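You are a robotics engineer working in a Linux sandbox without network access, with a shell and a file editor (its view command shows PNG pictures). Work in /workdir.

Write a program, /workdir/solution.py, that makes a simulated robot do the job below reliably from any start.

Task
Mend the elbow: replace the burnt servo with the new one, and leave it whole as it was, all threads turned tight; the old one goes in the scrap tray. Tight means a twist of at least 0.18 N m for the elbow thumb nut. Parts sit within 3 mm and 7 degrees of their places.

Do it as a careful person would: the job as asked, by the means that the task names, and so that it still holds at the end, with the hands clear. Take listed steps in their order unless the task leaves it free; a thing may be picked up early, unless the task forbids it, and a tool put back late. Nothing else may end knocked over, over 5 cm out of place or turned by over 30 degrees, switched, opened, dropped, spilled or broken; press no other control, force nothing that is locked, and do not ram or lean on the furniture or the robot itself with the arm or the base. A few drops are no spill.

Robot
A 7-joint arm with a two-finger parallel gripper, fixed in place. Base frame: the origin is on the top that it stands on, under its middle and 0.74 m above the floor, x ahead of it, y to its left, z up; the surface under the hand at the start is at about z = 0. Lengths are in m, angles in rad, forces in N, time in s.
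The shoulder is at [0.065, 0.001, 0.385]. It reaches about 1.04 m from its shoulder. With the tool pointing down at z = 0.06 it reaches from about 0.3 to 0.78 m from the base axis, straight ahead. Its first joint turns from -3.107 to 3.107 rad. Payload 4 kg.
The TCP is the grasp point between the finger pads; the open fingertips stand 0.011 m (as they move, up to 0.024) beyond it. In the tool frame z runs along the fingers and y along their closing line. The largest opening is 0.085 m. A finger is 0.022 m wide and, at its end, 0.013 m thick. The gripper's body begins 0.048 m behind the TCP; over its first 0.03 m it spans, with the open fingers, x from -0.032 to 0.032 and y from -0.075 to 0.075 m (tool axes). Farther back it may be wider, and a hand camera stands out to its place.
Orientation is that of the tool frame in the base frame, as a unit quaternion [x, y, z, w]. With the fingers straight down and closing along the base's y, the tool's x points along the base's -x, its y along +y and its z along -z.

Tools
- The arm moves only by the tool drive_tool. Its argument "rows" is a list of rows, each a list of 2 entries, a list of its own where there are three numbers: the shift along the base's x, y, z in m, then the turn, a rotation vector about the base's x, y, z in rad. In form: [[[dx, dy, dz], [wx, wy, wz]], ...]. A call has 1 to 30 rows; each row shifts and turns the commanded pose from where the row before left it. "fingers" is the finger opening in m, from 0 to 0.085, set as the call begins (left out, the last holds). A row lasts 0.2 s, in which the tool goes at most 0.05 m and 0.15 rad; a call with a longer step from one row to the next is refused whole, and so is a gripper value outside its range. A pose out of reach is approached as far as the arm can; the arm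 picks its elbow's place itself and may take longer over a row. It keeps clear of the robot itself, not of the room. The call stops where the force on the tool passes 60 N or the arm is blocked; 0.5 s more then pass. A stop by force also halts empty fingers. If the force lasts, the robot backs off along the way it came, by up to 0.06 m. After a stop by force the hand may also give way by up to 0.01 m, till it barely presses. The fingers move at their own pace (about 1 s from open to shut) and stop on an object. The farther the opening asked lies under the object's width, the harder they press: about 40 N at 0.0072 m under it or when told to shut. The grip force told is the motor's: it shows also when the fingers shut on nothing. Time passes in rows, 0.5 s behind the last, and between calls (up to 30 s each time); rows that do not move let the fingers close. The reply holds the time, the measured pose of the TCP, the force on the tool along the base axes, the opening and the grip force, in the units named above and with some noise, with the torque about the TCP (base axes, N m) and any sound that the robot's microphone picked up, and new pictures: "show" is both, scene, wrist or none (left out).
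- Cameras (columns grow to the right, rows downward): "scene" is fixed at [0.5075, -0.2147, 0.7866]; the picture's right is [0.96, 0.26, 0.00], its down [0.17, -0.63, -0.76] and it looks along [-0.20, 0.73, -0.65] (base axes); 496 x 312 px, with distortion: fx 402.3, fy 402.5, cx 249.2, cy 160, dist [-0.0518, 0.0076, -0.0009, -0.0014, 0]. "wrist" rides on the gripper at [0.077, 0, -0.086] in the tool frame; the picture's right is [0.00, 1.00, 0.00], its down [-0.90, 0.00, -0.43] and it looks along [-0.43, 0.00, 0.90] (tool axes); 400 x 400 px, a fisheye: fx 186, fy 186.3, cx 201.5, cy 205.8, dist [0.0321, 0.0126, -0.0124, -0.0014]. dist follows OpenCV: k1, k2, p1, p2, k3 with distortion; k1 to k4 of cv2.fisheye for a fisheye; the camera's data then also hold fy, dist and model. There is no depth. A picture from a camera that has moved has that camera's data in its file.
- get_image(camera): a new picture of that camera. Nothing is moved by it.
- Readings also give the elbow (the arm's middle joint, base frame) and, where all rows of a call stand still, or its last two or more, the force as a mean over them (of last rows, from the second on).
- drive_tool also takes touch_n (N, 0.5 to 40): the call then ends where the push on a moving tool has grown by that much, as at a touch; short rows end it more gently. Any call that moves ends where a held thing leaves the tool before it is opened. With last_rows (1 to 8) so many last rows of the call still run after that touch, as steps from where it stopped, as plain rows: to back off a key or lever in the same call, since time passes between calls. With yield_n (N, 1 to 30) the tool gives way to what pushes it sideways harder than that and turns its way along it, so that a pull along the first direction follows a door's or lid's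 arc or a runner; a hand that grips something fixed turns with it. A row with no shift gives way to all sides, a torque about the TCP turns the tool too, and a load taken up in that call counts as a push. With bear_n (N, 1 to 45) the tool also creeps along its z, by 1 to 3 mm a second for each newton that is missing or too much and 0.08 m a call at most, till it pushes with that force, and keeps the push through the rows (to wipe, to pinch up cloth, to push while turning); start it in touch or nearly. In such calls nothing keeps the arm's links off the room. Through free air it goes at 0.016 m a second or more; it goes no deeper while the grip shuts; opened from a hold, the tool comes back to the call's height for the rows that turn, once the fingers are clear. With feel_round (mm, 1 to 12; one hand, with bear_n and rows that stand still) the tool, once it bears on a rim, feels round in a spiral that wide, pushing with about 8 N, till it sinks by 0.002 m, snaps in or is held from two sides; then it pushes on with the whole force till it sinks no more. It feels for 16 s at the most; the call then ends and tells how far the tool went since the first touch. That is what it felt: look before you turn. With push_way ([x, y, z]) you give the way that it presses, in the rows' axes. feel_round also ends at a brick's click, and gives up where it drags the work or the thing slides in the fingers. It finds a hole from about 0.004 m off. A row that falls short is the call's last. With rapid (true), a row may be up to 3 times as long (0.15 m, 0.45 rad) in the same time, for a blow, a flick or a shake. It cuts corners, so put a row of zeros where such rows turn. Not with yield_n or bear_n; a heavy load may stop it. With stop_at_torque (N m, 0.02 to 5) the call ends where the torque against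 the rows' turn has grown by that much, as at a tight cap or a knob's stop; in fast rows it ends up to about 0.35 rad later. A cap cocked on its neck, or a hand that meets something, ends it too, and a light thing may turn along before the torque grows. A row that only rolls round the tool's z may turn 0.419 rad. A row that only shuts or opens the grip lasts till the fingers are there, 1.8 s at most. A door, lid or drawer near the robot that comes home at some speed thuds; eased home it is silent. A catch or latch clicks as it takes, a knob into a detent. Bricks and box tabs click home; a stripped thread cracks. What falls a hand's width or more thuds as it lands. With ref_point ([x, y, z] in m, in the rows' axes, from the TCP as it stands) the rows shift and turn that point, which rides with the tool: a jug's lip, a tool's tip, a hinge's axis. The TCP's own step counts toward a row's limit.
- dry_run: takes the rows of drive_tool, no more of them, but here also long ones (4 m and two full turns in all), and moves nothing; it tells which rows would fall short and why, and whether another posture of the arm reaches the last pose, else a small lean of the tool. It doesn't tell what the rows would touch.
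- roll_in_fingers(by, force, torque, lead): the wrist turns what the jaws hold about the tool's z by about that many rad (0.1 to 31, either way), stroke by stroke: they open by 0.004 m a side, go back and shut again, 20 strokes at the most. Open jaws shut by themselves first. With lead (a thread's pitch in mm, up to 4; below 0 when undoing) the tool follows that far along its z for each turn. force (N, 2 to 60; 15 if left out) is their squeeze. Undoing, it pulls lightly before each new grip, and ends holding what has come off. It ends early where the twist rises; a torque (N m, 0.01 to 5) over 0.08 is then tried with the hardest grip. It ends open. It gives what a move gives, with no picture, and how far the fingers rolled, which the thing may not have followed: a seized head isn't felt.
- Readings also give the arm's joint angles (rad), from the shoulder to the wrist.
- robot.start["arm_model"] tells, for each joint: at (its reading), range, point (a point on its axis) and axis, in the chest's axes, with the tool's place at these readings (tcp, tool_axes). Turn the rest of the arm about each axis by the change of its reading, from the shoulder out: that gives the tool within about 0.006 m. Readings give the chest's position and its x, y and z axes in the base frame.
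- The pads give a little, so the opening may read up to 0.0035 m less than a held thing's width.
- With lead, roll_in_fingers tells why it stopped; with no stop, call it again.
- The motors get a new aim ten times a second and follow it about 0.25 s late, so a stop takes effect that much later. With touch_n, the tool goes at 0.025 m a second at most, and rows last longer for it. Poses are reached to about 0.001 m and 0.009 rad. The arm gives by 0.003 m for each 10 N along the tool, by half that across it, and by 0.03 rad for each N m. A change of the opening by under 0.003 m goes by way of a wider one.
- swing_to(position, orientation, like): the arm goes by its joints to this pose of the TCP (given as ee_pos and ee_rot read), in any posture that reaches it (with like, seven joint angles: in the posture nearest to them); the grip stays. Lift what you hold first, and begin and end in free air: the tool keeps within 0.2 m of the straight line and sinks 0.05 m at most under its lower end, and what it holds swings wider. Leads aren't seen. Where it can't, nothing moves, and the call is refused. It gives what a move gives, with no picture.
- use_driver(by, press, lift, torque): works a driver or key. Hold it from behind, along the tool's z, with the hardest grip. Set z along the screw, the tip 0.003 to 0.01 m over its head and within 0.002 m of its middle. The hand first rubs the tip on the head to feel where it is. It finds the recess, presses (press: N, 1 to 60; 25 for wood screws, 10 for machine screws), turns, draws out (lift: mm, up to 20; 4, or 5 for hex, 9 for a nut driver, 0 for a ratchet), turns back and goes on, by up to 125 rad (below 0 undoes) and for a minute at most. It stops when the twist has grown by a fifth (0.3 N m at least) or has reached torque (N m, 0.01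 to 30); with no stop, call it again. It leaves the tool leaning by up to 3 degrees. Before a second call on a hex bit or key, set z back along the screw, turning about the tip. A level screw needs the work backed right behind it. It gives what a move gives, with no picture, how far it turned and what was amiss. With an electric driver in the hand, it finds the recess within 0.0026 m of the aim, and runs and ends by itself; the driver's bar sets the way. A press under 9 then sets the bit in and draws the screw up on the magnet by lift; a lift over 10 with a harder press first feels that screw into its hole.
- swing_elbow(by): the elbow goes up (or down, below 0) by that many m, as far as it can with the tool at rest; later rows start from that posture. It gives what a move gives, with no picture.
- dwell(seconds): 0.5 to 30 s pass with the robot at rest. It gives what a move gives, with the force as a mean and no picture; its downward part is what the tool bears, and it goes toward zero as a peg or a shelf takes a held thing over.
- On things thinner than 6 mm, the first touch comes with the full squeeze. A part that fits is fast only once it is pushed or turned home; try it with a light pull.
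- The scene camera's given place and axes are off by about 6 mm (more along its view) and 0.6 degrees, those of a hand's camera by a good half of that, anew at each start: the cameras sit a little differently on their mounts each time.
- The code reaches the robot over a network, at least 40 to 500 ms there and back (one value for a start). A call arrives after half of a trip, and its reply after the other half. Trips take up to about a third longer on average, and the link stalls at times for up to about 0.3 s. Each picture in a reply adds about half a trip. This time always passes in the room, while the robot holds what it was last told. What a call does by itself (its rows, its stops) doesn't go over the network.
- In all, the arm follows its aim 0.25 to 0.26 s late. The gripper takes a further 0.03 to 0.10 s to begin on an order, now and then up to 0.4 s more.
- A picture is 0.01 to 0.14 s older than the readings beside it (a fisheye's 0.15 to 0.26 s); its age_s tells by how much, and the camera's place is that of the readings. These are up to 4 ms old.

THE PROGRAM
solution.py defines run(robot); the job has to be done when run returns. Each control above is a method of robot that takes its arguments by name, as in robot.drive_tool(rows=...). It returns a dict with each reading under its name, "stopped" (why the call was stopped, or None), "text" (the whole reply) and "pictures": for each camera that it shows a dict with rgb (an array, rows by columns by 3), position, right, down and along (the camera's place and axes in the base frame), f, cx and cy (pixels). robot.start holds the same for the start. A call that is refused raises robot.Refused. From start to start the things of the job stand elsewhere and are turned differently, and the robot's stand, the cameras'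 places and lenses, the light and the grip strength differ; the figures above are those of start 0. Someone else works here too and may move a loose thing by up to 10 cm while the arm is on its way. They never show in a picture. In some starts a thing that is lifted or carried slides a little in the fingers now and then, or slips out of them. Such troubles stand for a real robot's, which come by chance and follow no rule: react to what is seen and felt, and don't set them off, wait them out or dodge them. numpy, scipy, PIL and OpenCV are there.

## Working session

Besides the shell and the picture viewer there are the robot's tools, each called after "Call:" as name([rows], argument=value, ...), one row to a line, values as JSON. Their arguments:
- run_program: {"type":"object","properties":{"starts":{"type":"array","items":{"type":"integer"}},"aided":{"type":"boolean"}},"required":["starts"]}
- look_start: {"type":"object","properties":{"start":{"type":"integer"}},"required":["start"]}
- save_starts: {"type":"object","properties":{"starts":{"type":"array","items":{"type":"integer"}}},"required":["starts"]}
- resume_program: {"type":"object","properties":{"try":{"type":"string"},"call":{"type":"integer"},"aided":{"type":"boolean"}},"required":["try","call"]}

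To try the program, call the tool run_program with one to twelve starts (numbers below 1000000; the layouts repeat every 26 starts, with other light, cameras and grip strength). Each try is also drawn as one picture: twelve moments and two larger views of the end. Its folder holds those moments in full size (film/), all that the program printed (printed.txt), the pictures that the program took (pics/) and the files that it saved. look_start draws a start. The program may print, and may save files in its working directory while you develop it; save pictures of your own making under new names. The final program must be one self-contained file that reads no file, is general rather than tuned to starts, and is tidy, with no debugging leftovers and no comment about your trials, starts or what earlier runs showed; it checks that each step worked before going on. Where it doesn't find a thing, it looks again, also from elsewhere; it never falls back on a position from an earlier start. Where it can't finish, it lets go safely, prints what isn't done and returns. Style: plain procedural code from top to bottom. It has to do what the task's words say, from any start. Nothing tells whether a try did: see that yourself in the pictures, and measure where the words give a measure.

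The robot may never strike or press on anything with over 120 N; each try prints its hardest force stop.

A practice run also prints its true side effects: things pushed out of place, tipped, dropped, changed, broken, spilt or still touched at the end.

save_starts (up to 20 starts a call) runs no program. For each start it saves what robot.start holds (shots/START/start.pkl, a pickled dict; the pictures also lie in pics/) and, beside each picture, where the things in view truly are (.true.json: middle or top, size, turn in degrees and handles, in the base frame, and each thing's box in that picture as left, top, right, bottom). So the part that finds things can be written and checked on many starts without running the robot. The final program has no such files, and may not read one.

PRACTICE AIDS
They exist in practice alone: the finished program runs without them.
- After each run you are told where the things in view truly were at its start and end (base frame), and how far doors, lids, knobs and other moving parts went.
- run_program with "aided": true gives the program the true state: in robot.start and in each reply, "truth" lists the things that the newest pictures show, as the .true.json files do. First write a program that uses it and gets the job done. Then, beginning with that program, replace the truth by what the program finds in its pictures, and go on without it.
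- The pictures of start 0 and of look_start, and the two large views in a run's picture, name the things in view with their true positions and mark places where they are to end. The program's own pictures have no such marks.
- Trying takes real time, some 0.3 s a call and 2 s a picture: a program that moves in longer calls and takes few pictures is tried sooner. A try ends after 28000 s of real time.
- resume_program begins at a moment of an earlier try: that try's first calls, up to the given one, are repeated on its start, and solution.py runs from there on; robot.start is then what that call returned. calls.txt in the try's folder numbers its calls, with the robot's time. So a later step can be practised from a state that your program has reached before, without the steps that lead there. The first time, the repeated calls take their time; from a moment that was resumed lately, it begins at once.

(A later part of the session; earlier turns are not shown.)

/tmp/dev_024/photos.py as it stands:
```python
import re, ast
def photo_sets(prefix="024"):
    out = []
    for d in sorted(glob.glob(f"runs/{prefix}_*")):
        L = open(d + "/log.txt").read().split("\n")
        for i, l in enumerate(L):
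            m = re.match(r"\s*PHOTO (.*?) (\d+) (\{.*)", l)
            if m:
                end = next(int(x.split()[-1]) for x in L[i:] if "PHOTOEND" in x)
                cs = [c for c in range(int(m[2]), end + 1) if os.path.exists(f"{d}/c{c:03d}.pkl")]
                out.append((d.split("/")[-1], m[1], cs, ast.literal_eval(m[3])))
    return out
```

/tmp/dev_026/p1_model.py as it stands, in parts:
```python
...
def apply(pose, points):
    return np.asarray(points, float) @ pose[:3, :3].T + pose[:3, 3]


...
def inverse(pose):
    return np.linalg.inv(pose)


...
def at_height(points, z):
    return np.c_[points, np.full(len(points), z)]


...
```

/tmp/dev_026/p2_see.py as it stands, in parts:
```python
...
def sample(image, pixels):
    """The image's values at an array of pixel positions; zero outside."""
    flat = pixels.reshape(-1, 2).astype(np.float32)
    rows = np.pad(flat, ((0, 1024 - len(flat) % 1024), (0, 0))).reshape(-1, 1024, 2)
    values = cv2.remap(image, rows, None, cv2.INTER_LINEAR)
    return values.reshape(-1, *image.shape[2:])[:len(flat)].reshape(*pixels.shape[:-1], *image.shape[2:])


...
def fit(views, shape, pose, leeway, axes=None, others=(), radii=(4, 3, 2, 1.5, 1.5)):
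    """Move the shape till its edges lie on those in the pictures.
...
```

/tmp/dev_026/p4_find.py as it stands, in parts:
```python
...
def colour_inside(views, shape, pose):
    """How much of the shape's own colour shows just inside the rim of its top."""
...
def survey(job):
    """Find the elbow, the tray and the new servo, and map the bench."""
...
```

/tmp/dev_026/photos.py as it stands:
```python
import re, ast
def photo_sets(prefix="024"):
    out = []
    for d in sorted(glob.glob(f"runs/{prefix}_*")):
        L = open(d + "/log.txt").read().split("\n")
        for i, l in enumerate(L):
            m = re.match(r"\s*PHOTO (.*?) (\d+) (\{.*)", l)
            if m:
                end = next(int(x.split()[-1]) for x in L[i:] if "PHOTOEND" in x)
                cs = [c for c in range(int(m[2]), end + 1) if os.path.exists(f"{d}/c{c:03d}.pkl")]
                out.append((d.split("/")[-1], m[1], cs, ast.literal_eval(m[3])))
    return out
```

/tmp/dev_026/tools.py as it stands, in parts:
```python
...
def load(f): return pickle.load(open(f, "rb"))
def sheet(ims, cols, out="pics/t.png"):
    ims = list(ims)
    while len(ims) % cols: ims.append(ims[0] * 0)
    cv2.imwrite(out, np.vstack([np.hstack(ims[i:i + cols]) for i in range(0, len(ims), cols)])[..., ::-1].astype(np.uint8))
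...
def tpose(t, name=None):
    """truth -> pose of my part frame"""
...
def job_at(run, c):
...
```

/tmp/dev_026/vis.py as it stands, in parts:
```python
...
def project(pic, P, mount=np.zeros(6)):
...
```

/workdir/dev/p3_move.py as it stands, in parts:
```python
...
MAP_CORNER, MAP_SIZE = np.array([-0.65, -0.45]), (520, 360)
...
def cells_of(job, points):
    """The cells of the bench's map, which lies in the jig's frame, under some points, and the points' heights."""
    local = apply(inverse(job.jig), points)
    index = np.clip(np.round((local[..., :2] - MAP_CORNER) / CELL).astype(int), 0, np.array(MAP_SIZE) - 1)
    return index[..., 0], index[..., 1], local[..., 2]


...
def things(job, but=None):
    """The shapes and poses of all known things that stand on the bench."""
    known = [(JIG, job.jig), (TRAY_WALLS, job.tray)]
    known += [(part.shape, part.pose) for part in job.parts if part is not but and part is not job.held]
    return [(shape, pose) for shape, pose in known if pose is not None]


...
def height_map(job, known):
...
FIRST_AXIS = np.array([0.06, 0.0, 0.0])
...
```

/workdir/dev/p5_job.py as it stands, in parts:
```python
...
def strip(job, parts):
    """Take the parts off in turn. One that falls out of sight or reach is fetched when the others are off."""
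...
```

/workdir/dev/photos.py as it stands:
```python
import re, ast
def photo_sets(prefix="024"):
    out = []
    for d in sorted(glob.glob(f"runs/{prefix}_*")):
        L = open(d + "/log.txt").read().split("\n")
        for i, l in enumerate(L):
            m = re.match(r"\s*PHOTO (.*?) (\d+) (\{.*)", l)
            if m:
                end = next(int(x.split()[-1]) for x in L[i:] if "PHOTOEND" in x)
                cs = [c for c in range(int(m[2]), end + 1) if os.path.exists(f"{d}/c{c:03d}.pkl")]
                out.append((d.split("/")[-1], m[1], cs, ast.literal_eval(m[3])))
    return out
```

```bash
cd /workdir && cat /tmp/v2.py; echo ------; cat /tmp/v3.py; echo ------; cat dev/all.py; echo -----; cat dev/evalinsp.py; echo ----; cat dev/wrap.py; ls runs | tail -30
```

```text
exec(open('dev/all.py').read())
ims = []
for run, c, name in (("028_start174", int(sys.argv[1]), "horn"), ("026_start129", 122, "horn")):
    job, r, v = job_at(run, c); part = next(p for p in job.parts if p.name == name)
    pose, share = measure(job, part, [v], part.pose)
    print(run, share, colour_inside([v], part.shape, pose), fit([v], part.shape, part.pose, [0.003, 0.003, 0, 0, 0, 0.08], others=things(job, but=part))[1])
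    body = part.shape[0]; px = project(v, apply(pose, at_height(body.outline - 0.003 * body.normals, body.z1 - 0.002)))
    print(np.round(sample(v.rgb, px)[::6]), sample(v.clear, px).mean())
    ims += [overlay(v, [(part.shape, pose)], apply(pose, part.middle), 50, 300), overlay(v, [], apply(pose, part.middle), 50, 300)]
    v.lens = {**v.lens, "rgb": classes(v)}; ims.append(overlay(v, [], apply(pose, part.middle), 50, 300))
sheet(ims, 3)
------
exec(open('dev/all.py').read())
ims = []
for run, c, name in (("028_start168", 375, "burnt servo"), ("028_start174", 372, "burnt servo"), ("028_start178", 628, "forearm")):
    job, r, v = job_at(run, c); part = next(p for p in job.parts if p.name == name)
    t = [t for t in r["truth"] if name in t["name"]][0]; c0 = np.array(t["centre"])
    places = places_for(job, part, [v], 0.098); near = places[np.linalg.norm(places[:, :2] - c0[:2], axis=1) < 0.03]
    P = postures(part, 6 if part.size.max() < 0.06 else 18)
    a, sa = best_match([v], centred(part), spread(places, P)); b, sb = best_match([v], centred(part), spread(near, P))
    J = inverse(job.jig)
    print(run, len(places), len(near), "best %.2f" % sa, np.round(apply(J, a[:3, 3]) * 1000), "near %.2f" % sb, b is not None and np.round(apply(J, b[:3, 3]) * 1000), "true", np.round(apply(J, c0) * 1000), t["tilt"])
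    h = 80 if name == "forearm" else 45
    ims += [overlay(v, [(centred(part), b)] if b is not None else [], c0, h, 300), overlay(v, [(centred(part), a)], a[:3, 3], h, 300)]
    v.lens = {**v.lens, "rgb": np.repeat((v.colours[part.shape[0].colour] * 255).astype(np.uint8)[..., None], 3, 2)}; ims += [overlay(v, [], c0, h, 300), overlay(v, [], a[:3, 3], h, 300)]
sheet(ims, 4)
------
import glob as _g
for _f in sorted(_g.glob('/workdir/dev/p[0-9]_*.py')) + ['/workdir/dev/tools.py']: exec(compile(open(_f).read(), _f, 'exec'))
-----
"""evalinsp.py PREFIX [indices]: redo the logged inspections offline"""
exec(open('dev/all.py').read()); exec(open('dev/insp.py').read()); exec(open('dev/photos.py').read())
from multiprocessing import Pool
cv2.setNumThreads(1)
if sys.argv[1] == "024":
    I = [(run, name, cs[1:], frame(*np.array(t['centre']) + [0.004, -0.003, 0.003], 1.0), "") for run, name, cs, t in photo_sets()]
else: I = inspections(sys.argv[1])
def one(k):
    run, name, cs, g, s = I[k]
    if not cs: return "", None
    job = job_at(run, cs[0])[0]; part = next(p for p in job.parts if p.name == name); views = [job_at(run, c)[2] for c in cs]
    t0 = time.time(); pose = pose_from(job, part, views, g); dt = time.time() - t0
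    R = sorted(job.debug, key=lambda r: -r[0]); p = R[0][4]; likelihood(job, part, views, p)
    rival = next((r for r in R if p[:3, 2] @ r[4][:3, 2] < 0.8), R[-1])
    box = {"nut": (0,0,.0075), "servo": (0,0,.022), "horn": (0,0,.01), "forearm": (.015,0,.012), "bridge": (0,0,.005)}[name.split()[-1]]
    t = truth_near(run, cs, name, g[:3, 3]); there = t is not None and np.linalg.norm(g[:2, 3] - t['centre'][:2]) < 0.03
    e = np.linalg.norm(apply(p, box) - t['centre']) * 1000 if there else -1; tl = np.degrees(tilt(p))
    dtl = abs(tl - t['tilt']) if there else 0
    if there and name == "bridge": dtl = min(dtl, abs(180 - tl - t['tilt']))
    good = (pose is not None) == there and (not there or e < 4 and dtl < 9)
    line = "%d %s %s %s %s tilt %.0f/%s err %.1f score %.2f rival %.2f | share %.2f col %.2f afloat %.1f sunk %.1f %.0fs" % (k, "  " if good else "!!", run[-3:], name, "found" if pose is not None else "none", tl, t['tilt'] if there else "-", e, R[0][0], rival[0], *job.last, dt)
    half = 90 if name in ('bridge', 'forearm') else 40
    return line, [overlay(v, [(part.in_full, p)], apply(p, part.middle), half, 240) for v in (views * 3)[:3]]
ks = [int(a) for a in sys.argv[2:]] or range(len(I))
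with Pool(2) as pool: out = pool.map(one, ks)
open("/tmp/evalinsp.txt", "w").write("\n".join(l for l, _ in out) + "\n")
for l, _ in out:
    if "!!" in l or len(sys.argv) > 2: print(l)
sc = lambda w: sorted(float(l.split("score ")[1].split()[0]) for l, _ in out if l and ("/- " in l) == w)
print("there", sc(False)[:8], "not there", sc(True)[-8:], len(out))
if len(sys.argv) > 2: sheet([im for _, ims in out for im in ims], 6)
----


# ================================================================ dev wrapper
import pickle as _pk, time as _tm, traceback as _tb
np.set_printoptions(suppress=True, linewidth=250)
_L = SimpleNamespace(f=None, n=0, depth=0, job=None, truth={}, pics=0)
def _log(*a):
    print("  " * _L.depth + " ".join(str(x) for x in a), file=_L.f, flush=True)
def _rel(T):
    if T is None: return None
    if _L.job is not None and _L.job.jig is not None: T = inverse(_L.job.jig) @ T
    return "(%.1f %.1f %.1f y%.1f t%.1f)" % (*(T[:3, 3] * 1000), np.degrees(yaw_of(T)), np.degrees(np.arccos(min(1, abs(T[2, 2])))))
class _Proxy:
    def __init__(s, r): s.r, s.start, s.Refused = r, r.start, r.Refused
    def __getattr__(s, name):
        def call(**k):
            r = getattr(s.r, name)(**k); _L.n += 1
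            if name == "dry_run":
                if "fall short" in r["text"]: _log("#%d dry" % _L.n, r["text"][:200].replace("\n", " "))
                return r
            skip = ("t:", "ee_", "contact_f", "wrist_t", "gripper_w", "grip_f", "joint a", "elbow:", "chest", "joints allow", "stopped", "stops so", "truth")
            ex = " | ".join(l for l in r["text"].split("\n") if not l.startswith(skip))
            o = {a: (round(b, 4) if isinstance(b, float) else b) for a, b in k.items() if a != "rows"}
            _log("#%d t%.0f" % (_L.n, r["t"]), name[:5], len(k.get("rows", [])), o or "", _rel(tool_pose(r)), "F", r["contact_force"], "w%.1f" % (r["gripper_width"] * 1000), "q7 %.2f el %.2f" % (r["joint angles"][6], r["elbow"][2]), "STOP " + r["stopped"][:70] if r["stopped"] else "", ex[:260] if "show" not in k else "")
            if r.get("pictures"):
                j = _L.job
                _pk.dump({**r, "_state": dict(mount=j.mount, jig=j.jig, tray=j.tray, held=j.held and j.held.name, grip=getattr(j, "grip", None), width=getattr(j, "width", None), poses={p.name: p.pose for p in j.parts})}, open("c%03d.pkl" % _L.n, "wb"))
                _L.truth = r.get("truth", [])
            return r
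        return call
def _true(part):
    key = "nut" if part.screwed else part.name
    c = [t for t in _L.truth if key in t["name"] and "centre" in t]
    if not c: return ""
    off = {"horn": (0, 0, -.01), "forearm": (-.015, 0, -.012), "bridge": (0, 0, -.005), "nut": (0, 0, -.0075)}.get(key, (0, 0, -.022))
    ref = part.pose if part.pose is not None and part is not _L.job.held else tool_pose(_L.job.reply)
    t = min(c, key=lambda t: np.linalg.norm(np.array(t["centre"]) - ref[:3, 3]))
    return "TRUE " + _rel(frame(*t["centre"], np.radians(t["yaw"])) @ frame(*off) if t["tilt"] < 4 else frame(*t["centre"])) + " tilt %d" % t["tilt"]
def _trace(name, enter=True):
    fn = globals()[name]
    def g(job, *a, **k):
        _L.job = job
        part = a[0] if a and hasattr(a[0], "name") else job.held
        if enter: _log(">", name, part.name if part else ""); _L.depth += 1
        t0 = _tm.process_time(); _L.shares = []
        try: res = fn(job, *a, **k)
        except RuntimeError as e: _log("< RuntimeError", e); raise
        finally: _L.depth -= enter
        if name in ("confirm", "search", "find"): _log("<", name, part.name, res, _rel(part.pose), _true(part), "shares", _L.shares)
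        elif name in ("watch", "grasp") and hasattr(job, "grip"): _log("<", name, res, "grip", np.round(job.grip[:3, 3] * 1000, 1), np.round(np.degrees(job.grip[:2, 2]), 1), _rel(tool_pose(job.reply) @ job.grip), _true(part) if name == "watch" else "", "shares", _L.shares[:1], max(_L.shares[1:] or [0]))
        elif name == "pose_from": _log("<", name, part.name, _rel(res), "tilt %.0f" % np.degrees(tilt(res)) if res is not None else "", _true(part), [np.round([*r[:3], r[3] * 1000, np.degrees(tilt(r[4]))], 2).tolist() for r in sorted(job.debug, key=lambda r: -r[0])[:1]], "guess", np.round(a[2][:3], 4).tolist())
        elif name == "glimpse": _log("<", name, part.name, _rel(res))
        elif name == "free_spot": _log("<", name, part.name, _rel(res))
        elif name == "calibrate": _log("<", name, res, _L.shares, np.round(job.mount * 1000, 1), np.round(job.jig[:3, 3] * 1000, 1), np.round(np.degrees(yaw_of(job.jig)), 1))
        elif name == "sight_tray": _log("<", name, res, _rel(job.tray), _L.shares)
        elif name == "insert": _log("<", name, res, _rel(tool_pose(job.reply) @ job.grip))
        elif name == "survey": _pk.dump({k: v for k, v in vars(job).items() if k != "robot"}, open("survey.pkl", "wb"))
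        return res
    globals()[name] = g
for _n in ("survey", "take_off", "scrap", "put_on", "grasp", "put_down", "insert", "find", "find_tray", "note_loss", "lay_in_tray", "check_tray", "drag", "look_round", "stand_back"): _trace(_n)
for _n in ("confirm", "search", "watch", "free_spot", "calibrate", "sight_tray", "pose_from", "glimpse"): _trace(_n, False)
_fit = fit
def fit(*a, **k):
    r = _fit(*a, **k); _L.shares = getattr(_L, "shares", []) + [round(float(r[1]), 2)]; return r
_run = run
def run(robot):
    _L.f = open("log.txt", "w")
    try: _run(_Proxy(robot))
    except Exception: _log(_tb.format_exc()); print(_tb.format_exc()[-700:])
    print("calls", _L.n, "cpu %.0f" % _tm.process_time())
023_start148
024_start150
024_start151
024_start153
024_start155
025_start156
025_start158
025_start159
025_start161
025_start162
025_start164
026_start105
026_start107
026_start123
026_start129
026_start130
026_start133
026_start140
026_start144
027_start0
028_start165
028_start166
028_start167
028_start168
028_start170
028_start172
028_start174
028_start176
028_start178
028_start182
```

```bash
cd /workdir; cat dev/drops.py dev/span.py dev/pic.py dev/odd.py; nproc; free -g | head -2; df -h /workdir | tail -1
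```

```text
"""drops.py RUNPREFIX [width]: the story of each loss"""
import sys, re, glob
W = int(sys.argv[2]) if len(sys.argv) > 2 else 200
for d in sorted(glob.glob(f"/workdir/runs/{sys.argv[1]}*")):
    print("=====", d.split("/")[-1]); last = ""; prev = ""; press = False; out = []
    for l in open(d + "/log.txt"):
        s = l.strip()
        if s.startswith("#"): last = s.split()[0]
        show = s.startswith(("DROP", "FAILED", "< pose_from", "> drag", "Traceback")) or "RuntimeError" in s and s != prev or "left the tool" in s
        show |= "STOP" in s and not any(k in s for k in ("force on the tool changed", "come off", "rose to the torque")) or "hardest press" in s and not press or "out of reach" in s and "swing" not in s
        press |= "hardest press" in s; prev = s
        if show:
            t = re.sub(r" guess.*| t\d+\.\d(?=\))|\.\d(?=[ )])| y-45\b| y180\b|, 0.0, 0.0, 0.0|\[\[|\]\]|< pose_from |< Runtime|drive |F \[[^]]*\]|stopped in |approached as far as the arm can", "", s)[:W]
            if "None" in t and out and "None" in out[-1]: out[-1] += "+"
            else: out.append(("" if s.startswith("#") else last + " ") + t)
    print("\n".join(out))
"""span.py RUN FROM TO [width]: a stretch of a log"""
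import sys, re
a, b = int(sys.argv[2]), int(sys.argv[3]); W = int(sys.argv[4]) if len(sys.argv) > 4 else 170; n = 0
for l in open(f"/workdir/runs/{sys.argv[1]}/log.txt"):
    s = l.strip()
    if s.startswith("#"): n = int(s.split()[0][1:])
    if a <= n <= b and " swing " not in s:
        print(re.sub(r"np.float64|shares.*| guess.*|mean force.*|drive |'|STOP stopped in row|the force on the tool changed.*|F \[-?[01]\.\d, -?[01]\.\d, -?[01]\.\d\] ", "", s)[:W])
"""pic.py RUN:CALL[:half] ... : wrist pictures at or after a call, with the believed parts drawn"""
exec(open('dev/all.py').read())
ims = []
for a in sys.argv[1:]:
    run, c, *rest = a.split(":"); run = glob.glob(f"runs/{run}*")[0][5:] if "_" in run else run
    cs = sorted(int(os.path.basename(f)[1:-4]) for f in glob.glob(f"runs/{run}/c[0-9]*.pkl")); c = next(k for k in cs if k >= int(c))
    job, r, v = job_at(run, c); im = cv2.resize(v.lens["rgb"][20:340, 40:360], (400, 400), interpolation=cv2.INTER_CUBIC)
    cv2.putText(im, f"{run[-3:]} #{c}", (5, 20), 0, 0.6, (255, 255, 0), 2); ims.append(im)
sheet(ims, 4)
"""odd.py RUNPREFIX : unusual events in the logs"""
import sys, re, glob
for d in sorted(glob.glob(f"/workdir/runs/{sys.argv[1]}*")):
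    L = open(d + "/log.txt").read().split("\n"); print("=====", d.split("/")[-1]); step = ""; last = ""; shown = None; n = 0
    for l in L:
        s = l.strip()
        if l.startswith("> "): step = s; 
        if s.startswith("#"): last = s.split()[0]
        if s.startswith("> insert"): n = 0
        if s.startswith("< watch") : n += 1
        odd = (" False" in s and s.startswith("<")) or s.startswith(("> find", "> note_loss", "Traceback", "< find")) or "Error" in s or (s.startswith("> put_down") and "put_on" in step)
        odd |= s.startswith("< search") and "survey" not in step and "scrap" not in step
        odd |= "STOP" in s and not any(k in s for k in ("force on the tool changed", "come off", "rose to the torque"))
        odd |= bool(re.search("sound|thud|crack|click|heard", s))
        odd |= s.startswith("< insert True") and n > 1
        odd |= "STOP" in s and "'touch_n': 15" in s
        if s.startswith("#") and " F [" in s:
            F = [float(x) for x in s.split(" F [")[1].split("]")[0].split(",")]
            odd |= max(map(abs, F)) > 12
        if odd:
            if shown != step: print(step); shown = step
            print("   ", last if not s.startswith("#") else "", s[:int(sys.argv[2]) if len(sys.argv) > 2 else 210])
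2
               total        used        free      shared  buff/cache   available
Mem:               3           0           3           0           0           3
/dev/vda        252G  4.8G   77G   6% /
```

```bash
cd /workdir && cat dev/tools.py; cat dev/ed.py; cat dev/insp.py; cp -r dev /tmp/dev_028
```

```text
import pickle, glob, json, os, sys, time
np.set_printoptions(suppress=True, linewidth=200)
def load(f): return pickle.load(open(f, "rb"))
def sheet(ims, cols, out="pics/t.png"):
    ims = list(ims)
    while len(ims) % cols: ims.append(ims[0] * 0)
    cv2.imwrite(out, np.vstack([np.hstack(ims[i:i + cols]) for i in range(0, len(ims), cols)])[..., ::-1].astype(np.uint8))
def overlay(view, things, centre, half=45, size=400, others=(), mount=None, draw=True):
    k = size / (2 * half)
    c = project(view, np.array(centre, float), mount)
    M = np.array([[k, 0, -(c[0] - half) * k], [0, k, -(c[1] - half) * k]])
    im = cv2.warpAffine(view.lens["rgb"], M, (size, size), flags=cv2.INTER_CUBIC)
    for shape, pose in things if draw else []:
        P = apply(pose, edges_of(shape)[0])
        P = P[~hidden(P, camera_pose(view, mount)[:3, 3], [*things, *others])]
        for u in project(view, P, mount):
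            u = (u - c + half) * k
            cv2.circle(im, (int(u[0] * 16), int(u[1] * 16)), 14, (0, 255, 0), -1, cv2.LINE_AA, 4)
    return im
def ortho(view, T, z, xr, yr, res, grid=0.005):
    X, Y = np.meshgrid(np.arange(xr[0], xr[1], res), np.arange(yr[1], yr[0], -res))
    uv = project(view, apply(T, np.stack([X, Y, X * 0 + z], -1))).astype(np.float32)
    im = cv2.remap(view.lens["rgb"], uv[..., 0], uv[..., 1], cv2.INTER_CUBIC)
    if grid:
        for x in np.arange(np.ceil(xr[0] / grid) * grid, xr[1], grid):
            for y in np.arange(np.ceil(yr[0] / grid) * grid, yr[1], grid):
                big = abs(x / grid / 4 - round(x / grid / 4)) < 1e-6 and abs(y / grid / 4 - round(y / grid / 4)) < 1e-6
                cv2.circle(im, (int(round((x - xr[0]) / res)), int(round((yr[1] - y) / res))), 2 if big else 1, (0, 0, 255) if big else (0, 200, 0), -1)
    return im

def tpose(t, name=None):
    """truth -> pose of my part frame"""
    n = t["name"]; yaw = np.radians(t["yaw"])
    if "top" in t: return frame(*t["top"][:2], 0, yaw)
    T = frame(*t["centre"], yaw)
    off = {"horn": (0, 0, -.01), "servo": (0, 0, -.022), "forearm": (-.015, 0, -.012), "bridge": (0, 0, -.005), "nut": (0, 0, -.0075), "leaflet": (0,0,0), "flange": (0,0,0)}
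    for k, o in off.items():
        if k in n: return T @ frame(*o)
    return T
SH = {"horn": HORN, "servo": SERVO, "forearm": FOREARM, "bridge": BRIDGE, "nut": NUT, "scrap": TRAY}
def shape_of(n):
    for k, v in SH.items():
        if k in n: return v
def classes(v):
    C={'wood':(90,70,30),'white':(255,255,255),'grey':(120,160,120),'dark':(120,0,160),'orange':(255,150,0),'red':(255,0,0)}
    im=np.zeros(v.rgb.shape)
    for k,c in C.items():
        a=v.colours[k][...,None]*(0.5 if k=='grey' else 1); im=im*(1-a)+a*np.array(c)
    return (im*v.clear[...,None]).astype(np.uint8)
ELB = JIG + shifted(SERVO,-.011,0,.022)+shifted(HORN,0,0,.059)+shifted(FOREARM,.05,0,.071)+shifted(BRIDGE,0,0,.084)+shifted(NUT,0,.05,.094)+shifted(NUT,0,-.05,.094)
def err(T, G, sym=2*PI):
    d=(inverse(G)@T); return np.round(np.r_[d[:3,3]*1000, np.degrees((yaw_of(d)+sym/2)%sym-sym/2)],1)
def tru(r,name):
    return [t for t in r if name in t['name']]
def job_at(run, c):
    job = SimpleNamespace(**load(f"runs/{run}/survey.pkl")); r = load(f"runs/{run}/c{c:03d}.pkl"); st = r["_state"]
    job.mount, job.jig, job.tray, job.grip, job.width, job.held = st["mount"], st["jig"], st["tray"], st["grip"], st["width"], None
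    job.parts, job.blocked = new_parts(), []
    for p in job.parts:
        p.pose = st["poses"][p.name]
        if p.name == st["held"]: job.held = p
    job.reply, job.aim = r, tool_pose(r)
    return job, r, view_of(r, "wrist", job.mount, holding=job.held is not None)
import re
def sub(f, old, new, count=1):
    p = f"/workdir/dev/{f}"; s = open(p).read()
    assert s.count(old) >= 1, (f, old[:60]); assert count != 1 or s.count(old) == 1, (f, "many", old[:60])
    open(p, "w").write(s.replace(old, new))
def func(f, name, new):
    """replace a top-level def"""
    p = f"/workdir/dev/{f}"; s = open(p).read()
    m = re.search(rf"^def {name}\(.*?(?=\n\n\n|\n*\Z)", s, re.S | re.M); assert m, name
    s = s[:m.start()] + new.strip("\n") + s[m.end():]
    open(p, "w").write(re.sub(r"\n{4,}", "\n\n\n", s))
import re, ast
def inspections(prefix):
    """(run, part name, calls of the views, guess, logged line)"""
    out = []
    for d in sorted(glob.glob(f"runs/{prefix}*")):
        cs = []
        for l in open(d + "/log.txt"):
            s = l.strip()
            if s.startswith("> look_round"): cs = []
            elif "'show'" in s and s.startswith("#"): cs.append(int(s.split()[0][1:]))
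            elif s.startswith("< pose_from"):
                name = re.match(r"< pose_from (.*?) (\(|None)", s)[1]
                out.append((d.split("/")[-1], name, list(cs), np.r_[ast.literal_eval(s.split("guess ")[1]), [[0, 0, 0, 1]]], s))
    return out
def truth_near(run, cs, name, at):
    key = "nut" if "nut" in name else name
    ts = [t for c in cs for t in load(f"runs/{run}/c{c:03d}.pkl").get("truth", []) if key in t["name"] and "centre" in t]
    return min(ts, key=lambda t: np.linalg.norm(np.array(t["centre"]) - at), default=None)
```

```bash
cd /workdir && cat > /tmp/pink.py <<'EOF'
exec(open('dev/all.py').read())
def tones(view):
    red, green, blue = np.moveaxis(np.log(view.rgb + 8), -1, 0)
    tone = np.stack([red - green, blue - green, green], -1)
    tan = (view.clear > 0) & (green > 3.8) & (abs(red - green - 0.17) < 0.17) & (abs(blue - green + 0.45) < 0.27)
    wood = np.median(tone[tan], 0) if tan.sum() > 500 else [0.15, -0.3, 5.1]
    return (tone - wood).astype(np.float32)
rows = []
for d in sorted(glob.glob("runs/02[368]_*")):
    run = d[5:]; last = None; seen = set()
    for l in open(d + "/log.txt"):
        s = l.strip()
        if s.startswith("#") and "'show'" in s: last = int(s.split()[0][1:])
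        if s.startswith("< confirm horn") and last not in seen:
            seen.add(last)
            job, r, v = job_at(run, last); part = next(p for p in job.parts if p.name == "horn")
            t = [t for t in r.get("truth", []) if "horn" in t["name"]]
            if not t or t[0]["tilt"] > 4: continue
            pose = tpose(t[0]); pose = fit([v], part.shape, pose, [0.003, 0.003, 0, 0, 0, 0.08], others=things(job, but=part))[0]
            body = part.shape[0]; px = project(v, apply(pose, at_height(body.outline - 0.003 * body.normals, body.z1 - 0.002)))
            ok = sample(v.clear, px) > 0.9
            if ok.sum() < 5: continue
            rows.append((colour_inside([v], part.shape, pose), run, last, np.round(np.median(sample(tones(v), px)[ok], 0), 2), np.median(sample(v.rgb, px)[ok], 0).round()))
rows.sort(key=lambda r: r[0])
for r in rows[:25]: print("%.2f" % r[0], *r[1:])
print(len(rows), rows[len(rows)//2])
EOF
OMP_NUM_THREADS=1 python3 /tmp/pink.py
```

```text
0.14 028_start174 317 [0.09 0.27 0.05] [254. 214. 207.]
0.15 028_start174 256 [0.1  0.27 0.04] [253. 211. 203.]
0.16 028_start174 297 [0.1  0.27 0.07] [252. 206. 199.]
0.16 028_start174 286 [0.1  0.27 0.06] [251. 202. 195.]
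0.16 028_start174 186 [0.1  0.27 0.04] [252. 205. 200.]
0.16 028_start174 196 [0.1  0.27 0.04] [254. 210. 203.]
0.17 028_start174 327 [0.12 0.27 0.05] [253. 205. 198.]
0.18 028_start174 246 [0.08 0.27 0.06] [254. 216. 209.]
0.18 028_start174 176 [0.13 0.27 0.03] [240. 187. 181.]
0.19 028_start174 236 [0.12 0.27 0.04] [241. 190. 183.]
0.19 023_start148 109 [0.11 0.25 0.04] [221. 160. 148.]
0.20 028_start174 226 [0.12 0.27 0.04] [253. 204. 197.]
0.22 028_start174 266 [0.13 0.27 0.05] [248. 195. 189.]
0.22 028_start174 276 [0.12 0.27 0.06] [250. 200. 194.]
0.22 028_start174 206 [0.13 0.27 0.05] [243. 194. 187.]
0.22 028_start174 307 [0.14 0.27 0.05] [232. 184. 178.]
0.24 028_start174 216 [0.14 0.27 0.04] [244. 193. 186.]
0.35 026_start129 122 [0.17 0.23 0.34] [254. 187. 177.]
0.76 026_start144 192 [0.3  0.26 0.09] [241. 148. 134.]
0.82 023_start144 111 [ 0.36  0.25 -0.01] [234. 130. 119.]
0.84 026_start144 107 [ 0.35  0.25 -0.05] [227. 123. 109.]
0.87 028_start170 146 [ 0.38  0.2  -0.05] [235. 134. 125.]
0.88 028_start174 220 [ 0.68  0.14 -0.65] [208.  93.  78.]
0.89 028_start174 260 [ 0.7   0.12 -0.69] [212.  93.  77.]
0.89 028_start174 331 [ 0.69  0.12 -0.64] [204.  95.  80.]
179 (np.float32(0.97282714), '023_start133', 328, array([ 0.91,  0.11, -1.07], dtype=float32), array([142.,  54.,  47.], dtype=float32))
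```

```bash
cd /workdir && python3 dev/drops.py 028 150 | cut -c1-150
```

```text
===== 028_start165
#73 DROP bridge
#92 bridge (44 -69 11 y-8) tilt 0 TRUE (44 -69 17) tilt 180 1.84, 0.96
#105 DROP bridge
#122 bridge (149 -94 0 y-44) tilt 0 TRUE (149 -95 5) tilt 180 1.95, 2.28
#133 DROP forearm
#174 DROP horn
#191 horn (-165 -139 -1 y135) tilt 0 TRUE (-165 -139 0 y-46) tilt 0 2.07, 2.23
#202 DROP burnt servo
#220 burnt servo (297 89 16 y-105) tilt 90 TRUE (312 103 15) tilt 90 1.61, 90.26
===== 028_start166
#72 DROP bridge
#88 bridge (137 -91 8 y21) tilt 9 TRUE (137 -92 14 y45) tilt 172 1.73, 8.75
#119 DROP forearm
#135 forearm (30 -174 10 y5) tilt 38  1.88, 38.04
#165 forearm (-283 -128 19 y-154) tilt 144  1.76, 143.73
#183 Error there is no room on the bench for the forearm
#183 Error there is no room on the bench for the forearm
#187 > drag forearm
#212 forearm (48 -115 -0 y163) tilt 0  2.34, 0.71
#224 DROP horn
#241 horn (-91 -48 11 y-8) tilt 0  1.81, 1.49
#274 DROP burnt servo
#296 burnt servo (348 104 3 y123) tilt 0  1.85, 0.73
===== 028_start167
#96 DROP forearm
#113 forearm (148 129 -0 y0) tilt 0 TRUE (149 130 -0 y-0) tilt 0 2.64, 2.3
#124 DROP horn
#142 horn (78 -4 25 y-122) tilt 81 TRUE (77 -13 25) tilt 82 1.84, 81.23
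#184 horn (81 -0 25 y-108) tilt 89 TRUE (79 -9 25) tilt 90 1.85, 89.14
#203 horn (81 -0 26 y-108) tilt 89 TRUE (79 -9 25) tilt 90 1.77, 89.03
#222 horn (81 -0 25 y69) tilt 89 TRUE (79 -9 25) tilt 90 1.87, 88.77
#241 horn (81 -0 26 y-109) tilt 89 TRUE (79 -9 25) tilt 90 1.7, 88.86
#260 horn (81 -0 25 y76) tilt 90 TRUE (79 -9 25) tilt 90 1.67, 89.72
#279 horn (81 -0 25 y73) tilt 89 TRUE (79 -9 25) tilt 90 1.8, 89.5
#298 horn (81 -0 26 y73) tilt 90 TRUE (79 -9 25) tilt 90 1.76, 89.52
#317 horn (81 -0 26 y-109) tilt 88 TRUE (79 -9 25) tilt 90 1.75, 88.2
#336 horn (81 -0 25 y-105) tilt 90 TRUE (79 -9 25) tilt 90 1.78, 89.58
#336 Error the horn doesn't come off
#355 horn (81 -0 26 y62) tilt 88 TRUE (79 -9 25) tilt 90 1.85, 88.44
#374 horn (81 -0 26 y-109) tilt 89 TRUE (79 -9 25) tilt 90 1.83, 89.27
#393 horn (81 -0 26 y70) tilt 89 TRUE (79 -9 25) tilt 90 1.7, 89.15
#412 horn (81 -0 25 y-105) tilt 90 TRUE (79 -9 25) tilt 90 1.72, 89.71
#431 horn (81 -0 25 y71) tilt 89 TRUE (79 -9 25) tilt 90 1.78, 89.09
#450 horn (81 -0 25 y75) tilt 90 TRUE (79 -9 25) tilt 90 1.72, 89.67
#469 horn (81 -0 25 y-104) tilt 90 TRUE (79 -9 25) tilt 90 1.79, 89.87
#488 horn (81 -0 25 y-107) tilt 89 TRUE (79 -9 25) tilt 90 1.9, 88.87
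#507 horn (81 -0 25 y71) tilt 89 TRUE (79 -9 25) tilt 90 1.84, 88.83
#526 horn (81 -0 26 y-106) tilt 89 TRUE (79 -9 25) tilt 90 1.8, 89.42
#545 horn (81 -0 25 y71) tilt 89 TRUE (79 -9 25) tilt 90 1.78, 88.74
#564 horn (81 -0 25 y70) tilt 89 TRUE (79 -9 25) tilt 90 1.78, 88.92
#564 Error the horn doesn't come off
#585 horn (81 -0 26 y71) tilt 89 TRUE (79 -9 25) tilt 90 1.69, 89.0
#604 horn (81 -0 26 y-103) tilt 90 TRUE (79 -9 25) tilt 90 1.82, 89.88
#623 horn (81 -0 26 y-109) tilt 89 TRUE (79 -9 25) tilt 90 1.9, 88.75
#642 horn (81 -0 26 y-111) tilt 88 TRUE (79 -9 25) tilt 90 1.77, 88.28
#661 horn (81 -0 26 y-105) tilt 89 TRUE (79 -9 25) tilt 90 1.68, 89.4
#680 horn (81 -0 25 y72) tilt 89 TRUE (79 -9 25) tilt 90 1.84, 89.04
#699 horn (81 -0 26 y74) tilt 89 TRUE (79 -9 25) tilt 90 1.61, 89.3
#718 horn (81 -0 25 y-105) tilt 90 TRUE (79 -9 25) tilt 90 1.69, 89.69
#737 horn (81 -0 25 y74) tilt 89 TRUE (79 -9 25) tilt 90 1.82, 89.42
#756 horn (81 -0 26 y-104) tilt 90 TRUE (79 -9 25) tilt 90 1.8, 89.6
#775 horn (81 -0 26 y-106) tilt 89 TRUE (79 -9 25) tilt 90 1.86, 89.01
#794 horn (81 -0 25 y-107) tilt 89 TRUE (79 -9 25) tilt 90 1.73, 89.39
#794 Error the horn doesn't come off
#813 horn (81 -0 25 y72) tilt 89 TRUE (79 -9 25) tilt 90 1.82, 89.35
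#832 horn (81 -0 25 y-107) tilt 89 TRUE (79 -9 25) tilt 90 1.84, 89.13
#851 horn (81 -0 25 y66) tilt 88 TRUE (79 -9 25) tilt 90 1.9, 88.42
#870 horn (81 -0 25 y73) tilt 89 TRUE (79 -9 25) tilt 90 1.77, 89.45
#889 horn (81 -0 26 y73) tilt 89 TRUE (79 -9 25) tilt 90 1.88, 89.38
#908 horn (81 -0 26 y-107) tilt 89 TRUE (79 -9 25) tilt 90 1.86, 89.2
#927 horn (81 -0 25 y71) tilt 89 TRUE (79 -9 25) tilt 90 1.81, 89.04
#946 horn (81 -0 25 y-106) tilt 89 TRUE (79 -9 25) tilt 90 1.84, 89.34
#965 horn (81 -0 25 y-106) tilt 89 TRUE (79 -9 25) tilt 90 1.8, 89.31
#984 horn (81 -0 25 y-105) tilt 90 TRUE (79 -9 25) tilt 90 1.84, 89.53
#1003 horn (81 -0 26 y74) tilt 89 TRUE (79 -9 25) tilt 90 1.8, 89.47
#1022 horn (81 -0 26 y-104) tilt 89 TRUE (79 -9 25) tilt 90 1.72, 89.46
#1022 Error the horn doesn't come off
===== 028_start168
#90 DROP forearm
#130 DROP horn
#148 horn (40 30 30 y7) tilt 147 TRUE (46 31 21) tilt 147 1.67, 146.72
#161 DROP horn
#179 horn (222 71 13 y-167) tilt 82 TRUE (232 71 13) tilt 82 1.78, 81.89
#201 Error there is no room on the bench for the horn
#201 Error there is no room on the bench for the horn
#225 horn None  TRUE (83 -115 0 y-138) tilt 0 0.68, 179.71++++++++++
#355 horn (84 -116 -1 y-136) tilt 0 TRUE (83 -115 0 y-138) tilt 0 2.1, 1.29
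#367 DROP burnt servo
#385 burnt servo None  TRUE (-5 19 48) tilt 94 0.71, 170.26+++++++++++++++++++++
#620 Error the burnt servo is nowhere to be seen
===== 028_start170
#73 DROP bridge
#112 DROP forearm
#152 DROP horn
#170 horn (65 161 17 y-29) tilt 145 TRUE (71 159 9 y-179) tilt 147 1.55, 145.24
#180 > drag horn
#181 Error the horn is out of the hand's reach
#181 > drag horn
#182 Error the horn is out of the hand's reach
#183 > drag horn
#184 Error the horn is out of the hand's reach
#184 > drag horn
#185 Error the horn is out of the hand's reach
===== 028_start172
#30 DROP front nut
#47 front nut (-89 -130 0 y-111) tilt 0 TRUE (-89 -129 0 y-63) tilt 0 2.01, 1.07
#81 DROP bridge
#99 DROP bridge
#139 DROP forearm
#156 forearm (106 -27 24 y-4) tilt 56 TRUE (122 -36 30) tilt 56 2.18, 55.55
#184 forearm (106 -29 26 y-77) tilt 89 TRUE (120 -39 26) tilt 90 2.04, 89.41
#192 Error there is no room on the bench for the forearm
#192 Error there is no room on the bench for the forearm
#227 forearm (260 -131 -0 y81) tilt 0 TRUE (260 -130 -0 y80) tilt 0 2.51, 0.69
#240 DROP horn
#256 horn (14 -141 -1 y135) tilt 0 TRUE (14 -140 -0) tilt 0 2.13, 1.97
#406 t1355 1 {'touch_n': 4} (0 50 147 y-179)  w0 q7 -0.19 el 0.72 STOP row 1: the held thing left the tool; the commanded pose is
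#421 back nut (-118 215 14 y179) tilt 89 TRUE (-107 216 14) tilt 90 1.52, 88.88
#444 > drag back nut
#445 Error the back nut is out of the hand's reach
===== 028_start174
#26 new servo None  TRUE (185 -19 -0 y143) tilt 0 0.59, 177.34+
#47 new servo (185 -19 -1 y143) tilt 0 TRUE (185 -19 -0 y143) tilt 0 2.03, 0.5
#61 DROP front nut
#123 DROP bridge
#290 Error the horn doesn't come off
#364 DROP burnt servo
#384 burnt servo None  TRUE (231 -50 17 y-179) tilt 132 0.41, 152.42+++++++++++++++++++++++
#639 Error the burnt servo is nowhere to be seen
===== 028_start176
#113 DROP horn
#128 horn (130 -3 26 y162) tilt 87 TRUE (141 -5 26 y0) tilt 90 1.4, 86.67
#140 DROP horn
#156 horn (204 -23 -1 y54) tilt 0 TRUE (205 -23 0 y54) tilt 0 1.68, 1.35
#187 DROP new servo
#204 new servo (-63 27 24 y106) tilt 90 TRUE (-59 49 24 y0) tilt 90 1.78, 90.14
#234 Error there is no room on the bench for the new servo
#234 Error there is no room on the bench for the new servo
#249 Error there is no room on the bench for the new servo
#249 Error there is no room on the bench for the new servo
===== 028_start178
#75 DROP bridge
#93 bridge (148 139 0 y-141) tilt 0 TRUE (147 139 0 y39) tilt 0 1.78, 0.16
#125 DROP horn
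#143 horn (73 -98 13 y69) tilt 83 TRUE (69 -108 14 y0) tilt 82 1.82, 82.85
#175 horn (85 -136 -1 y174) tilt 0 TRUE (84 -137 0 y174) tilt 0 1.94, 1.3
#191 DROP burnt servo
#242 horn (13 -132 -1 y151) tilt 0 TRUE (12 -132 0 y152) tilt 0 1.99, 2.39
#319 DROP front nut
#335 front nut None  TRUE (255 269 0 y-25) tilt 0 0.56, 90.41+++++++++++
#472 t1569 17  (-347 440 163 y-141)  w70 q7 -1.73 el 0.74 STOP row 13: the force on the tool passed its limit at 78 N (the
#485 front nut None  TRUE (255 269 0 y-25) tilt 0 1.14, 130.04++++++
#562 Error the front nut is nowhere to be seen
#576 front nut None  TRUE (255 269 0 y-25) tilt 0 0.67, 151.68
#581 t1890 17  (-305 410 174 y-100)  w70 q7 0.21 el 0.77 STOP row 17: the arm was blocked (hand on something outside); th
#584 front nut (-380 186 19 y-177) tilt 120 TRUE (255 269 0 y-25) tilt 0 1.37, 119.64
#584 > drag front nut
#585 Error the front nut is out of the hand's reach
#620 DROP forearm
#637 forearm None  TRUE (158 -0 57 y0) tilt 34 0.68, 93.68++++++++++++
#799 forearm (204 3 19 y-166) tilt 175 TRUE (205 3 19 y0) tilt 5 1.24, 174.6
#808 Error there is no room on the bench for the forearm
#808 Error there is no room on the bench for the forearm
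===== 028_start182
#29 DROP front nut
#47 front nut (-72 -122 0 y-161) tilt 0 TRUE (-73 -121 0 y-98) tilt 0 1.94, 0.72
#62 DROP back nut
#78 back nut (223 144 15 y-71) tilt 178 TRUE (222 144 8 y-44) tilt 180 1.85, 177.94
#87 Error there is no room on the bench for the back nut
#87 Error there is no room on the bench for the back nut
#114 t657 4  (56 -123 191 y177)  w43 q7 -0.05 el 0.50  out of reach, : row 4 (row 4: joint 6 at its end (1 is at the shoulder); short by 0.028 m and 0
#115 t658 4  (57 -123 199 y177)  w43 q7 -0.03 el 0.51  out of reach, : row 1 (row 1: joint 6 at its end (1 is at the shoulder); short by 0.033 m and 0
#116 t660 4  (57 -124 206 y177)  w43 q7 -0.03 el 0.52  out of reach, : row 1 (row 1: joint 6 at its end (1 is at the shoulder); short by 0.029 m and 0
#117 t661 4  (57 -124 213 y177)  w43 q7 -0.03 el 0.52  out of reach, : row 1 (row 1: joint 6 at its end (1 is at the shoulder); short by 0.03 m and 0 
#118 t662 4  (57 -124 220 y176)  w43 q7 -0.03 el 0.53  out of reach, : row 1 (row 1: joint 6 at its end (1 is at the shoulder); short by 0.026 m and 0
#119 t663 3  (58 -124 228 y177)  w43 q7 -0.03 el 0.53  out of reach, : row 1 (row 1: joint 6 at its end (1 is at the shoulder); short by 0.035 m and 0
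#120 t664 3  (59 -125 235 y176)  w43 q7 -0.04 el 0.55  out of reach, : row 1 (row 1: joint 6 at its end (1 is at the shoulder); short by 0.033 m and 0
#121 t665 3  (60 -124 242 y176)  w43 q7 -0.04 el 0.55  out of reach, : row 1 (row 1: joint 6 at its end (1 is at the shoulder); short by 0.032 m and 0
#122 t666 3  (59 -125 249 y176)  w43 q7 -0.03 el 0.56  out of reach, : row 1 (row 1: joint 6 at its end (1 is at the shoulder); short by 0.03 m and 0.
#123 t667 3  (61 -125 255 y176)  w43 q7 -0.03 el 0.56  out of reach, : row 1 (row 1: joint 6 at its end (1 is at the shoulder); short by 0.027 m and 0
#124 t669 3  (61 -125 260 y176)  w43 q7 -0.02 el 0.57  out of reach, : row 1 (row 1: joint 6 at its end (1 is at the shoulder); short by 0.025 m and 0
#125 t670 2  (60 -125 265 y176)  w43 q7 -0.02 el 0.57  out of reach, : row 1 (row 1: joint 6 at its end (1 is at the shoulder); short by 0.042 m and 0
#126 t671 2  (61 -125 271 y176)  w43 q7 -0.03 el 0.58  out of reach, : row 1 (row 1: joint 6 at its end (1 is at the shoulder); short by 0.036 m and 0
#126 Error the back nut is nowhere to be seen
#140 DROP bridge
#158 bridge (211 188 0 y-176) tilt 0 TRUE (210 189 -0 y4) tilt 0 1.95, 0.56
#191 DROP horn
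#207 horn (31 -139 -1 y87) tilt 0 TRUE (30 -139 0 y-91) tilt 0 1.9, 2.21
#219 back nut (-6 -124 14 y174) tilt 89 TRUE (3 -124 14 y-44) tilt 90 1.6, 89.35
#250 back nut (183 -131 15 y21) tilt 179 TRUE (182 -130 8 y-44) tilt 180 1.87, 179.23
#284 back nut (-136 -116 14 y84) tilt 92 TRUE (-145 -115 14 y-44) tilt 90 1.67, 91.51
#313 back nut (-125 -113 0 y-35) tilt 0 TRUE (-126 -113 0 y-80) tilt 0 1.93, 0.5
#352 DROP new servo
#369 new servo (92 -128 -1 y94) tilt 0 TRUE (92 -128 0 y94) tilt 0 1.96, 0.95
```

```bash
cd /workdir && cat /tmp/c2.py
```

```text
exec(open('dev/all.py').read()); exec(open('dev/photos.py').read())
S = photo_sets()
class R:
    def dry_run(s, rows): return {"text": ""}
for k in [int(a) for a in sys.argv[1:]] or (0, 1, 2, 4, 5, 10, 11, 13, 14, 15, 16, 17, 19):
    run, name, cs, t = S[k]
    job, r, v0 = job_at(run, cs[0]); part = next(p for p in job.parts if p.name == name); job.robot = R()
    views = [job_at(run, c)[2] for c in cs[1:]]
    part.pose = pose_from(job, part, views, glimpse(job, part, v0, [])); t0 = time.time()
    o = sorted(fallen_grips(job, part), key=lambda o: o[0])
    print(k, name, "tilt %.0f r %.2f" % (np.degrees(tilt(part.pose)), radius(part.pose)), len(o), "%.1fs" % (time.time() - t0), end=" ")
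    if not o: print(); continue
    _, job.grip, job.width, _ = o[0]; tool = part.pose @ inverse(job.grip); job.aim = tool; job.held = part; job.reply["joint angles"][6] = twist(tool)
    posture, drop = landing(job)
    print("pick lean %.0f w %.0f twist %.1f" % (180 - np.degrees(tilt(tool)), job.width * 1000, twist(tool)), "left %.0f" % np.degrees(tilt(posture)), end=" ")
    try:
        s = free_spot(job, posture, apply(drop, points_on(part.shape))); T = s @ inverse(job.grip)
        print("set lean %.0f twist %.1f r %.2f way %.2f" % (180 - np.degrees(tilt(T)), twist(T), radius(T), distance(T, tool)))
    except RuntimeError as e: print(e)
    if len(sys.argv) > 1:
        print(np.round(inverse(frame(*FIRST_AXIS, yaw=bearing(T))) @ T, 3), radius(T @ frame(z=-HAND_LENGTH)), "camera low", apply(T, points_on(hand_shape(0.04)[-1:]))[:, 2].min())
```

```bash
cd /workdir && python3 dev/span.py 028_start167 184 205 190 | head -40; cat > /tmp/maps.py <<'EOF'
exec(open('dev/all.py').read())
ims = []
for d in sorted(glob.glob("runs/02[38]_*"))[:20]:
    job = SimpleNamespace(**load(d + "/survey.pkl"))
    im = np.zeros((*MAP_SIZE, 3)); im[job.margin > 0] = (150, 120, 70)
    h = height_map(job, things(job)); im[h > 0] = (255, 255, 255); im[job.unknown > 0] = (60, 60, 255)
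    r, c, _ = cells_of(job, FIRST_AXIS); im[max(r - 5, 0):r + 5, max(c - 5, 0):c + 5] = (255, 0, 0)
    im = np.ascontiguousarray(cv2.resize(im.transpose(1, 0, 2)[::-1], (260, 180)))
    cv2.putText(im, d[-3:] + " %d %d" % tuple(apply(inverse(job.jig), FIRST_AXIS)[:2] * 1000), (3, 14), 0, 0.45, (255, 255, 0), 1); im[-1] = im[:, -1] = 128
    ims.append(im)
sheet(ims, 5)
EOF
python3 /tmp/maps.py
```

```text
#184 t742 1 {show: wrist} (52.4 23.7 135.8 y-49.9 t0.1) w29.0 q7 1.82 el 0.68
< pose_from horn (81.2 -0.7 25.9 y-108.5 t89.2) tilt 89 TRUE (79.4 -9.8 25.9 y-45.4 t0.1) tilt 90 [[1.85, 0.0, 0.0, 0.0, 89.14]]
< find horn None (81.2 -0.7 25.9 y-108.5 t89.2) TRUE (79.4 -9.8 25.9 y-45.4 t0.1) tilt 90 
< grasp False grip [ 0.6 -6.5 21.2] [-0.2 57.3] (47.0 19.9 114.6 y36.6 t88.3)  
> grasp horn
#186 t753 1 {fingers: (0.0284)} (52.4 23.7 135.8 y-49.9 t0.1) w29.0 q7 1.82 el 0.68  
#187 t758 21  (84.2 -8.3 135.5 y166.2 t11.6) w29.0 q7 -0.07 el 0.63
#188 t759 2 {touch_n: 4} (83.1 -8.5 113.1 y166.4 t11.6) w29.0 q7 -0.06 el 0.62
#189 t760 1 {show: wrist} (82.9 -8.6 112.9 y166.4 t11.4) w29.0 q7 -0.06 el 0.62
< confirm horn False (81.2 -0.7 25.9 y-108.5 t89.2) TRUE (79.4 -9.8 25.9 y-45.4 t0.1) tilt 90 
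#190 t761 2  (83.0 -8.4 173.1 y166.4 t11.4) w29.0 q7 -0.09 el 0.65
> find horn
#191 t762 2  (82.9 -8.8 220.3 y166.4 t11.4) w29.0 q7 -0.11 el 0.67
#192 t764 5  (81.3 -0.0 221.0 y-169.7 t0.4) w29.0 q7 0.22 el 0.71
#193 t765 1 {show: wrist} (81.3 -0.5 221.0 y-169.8 t0.4) w29.0 q7 0.21 el 0.71
< glimpse horn (80.0 -7.2 25.8 y79.2 t90.0)
> look_round
#194 t769 17  (55.0 23.7 220.3 y-50.2 t0.2) w29.0 q7 1.88 el 0.72
#195 t770 1  (54.7 23.5 175.2 y-50.4 t0.2) w29.0 q7 1.87 el 0.70
#196 t772 2 {touch_n: 4} (54.9 23.4 135.8 y-50.3 t0.1) w29.0 q7 1.85 el 0.68
#197 t773 1 {show: wrist} (54.9 23.4 136.1 y-50.3 t0.1) w29.0 q7 1.85 el 0.68
#198 t777 17  (119.5 -0.7 135.5 y-170.4 t0.3) w29.0 q7 0.28 el 0.65
#199 t778 1 {show: wrist} (119.3 -0.8 135.6 y-170.3 t0.3) w29.0 q7 0.28 el 0.65
#200 t779 1  (119.6 -0.7 138.6 y-170.3 t0.3) w29.0 q7 0.28 el 0.65
#201 t783 17  (64.7 -44.3 139.4 y69.1 t0.2) w29.0 q7 -1.33 el 0.64
#203 t785 1 {show: wrist} (65.4 -45.0 138.7 y69.4 t0.2) w29.0 q7 -1.70 el 0.68
< pose_from horn (81.3 -0.6 26.0 y-108.3 t89.0) tilt 89 TRUE (79.4 -9.8 25.9 y-45.4 t0.1) tilt 90 [[1.77, 0.0, 0.0, 0.0, 89.03]]
< find horn None (81.3 -0.6 26.0 y-108.3 t89.0) TRUE (79.4 -9.8 25.9 y-45.4 t0.1) tilt 90 
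< grasp False grip [ 2.5 -6.5 27.2] [-0.2 57.3] (70.6 -49.6 111.5 y156.7 t89.0)  
> grasp horn
#205 t797 1 {fingers: (0.0285)} (65.4 -45.0 138.7 y69.4 t0.2) w29.0 q7 -1.70 el 0.68  
```

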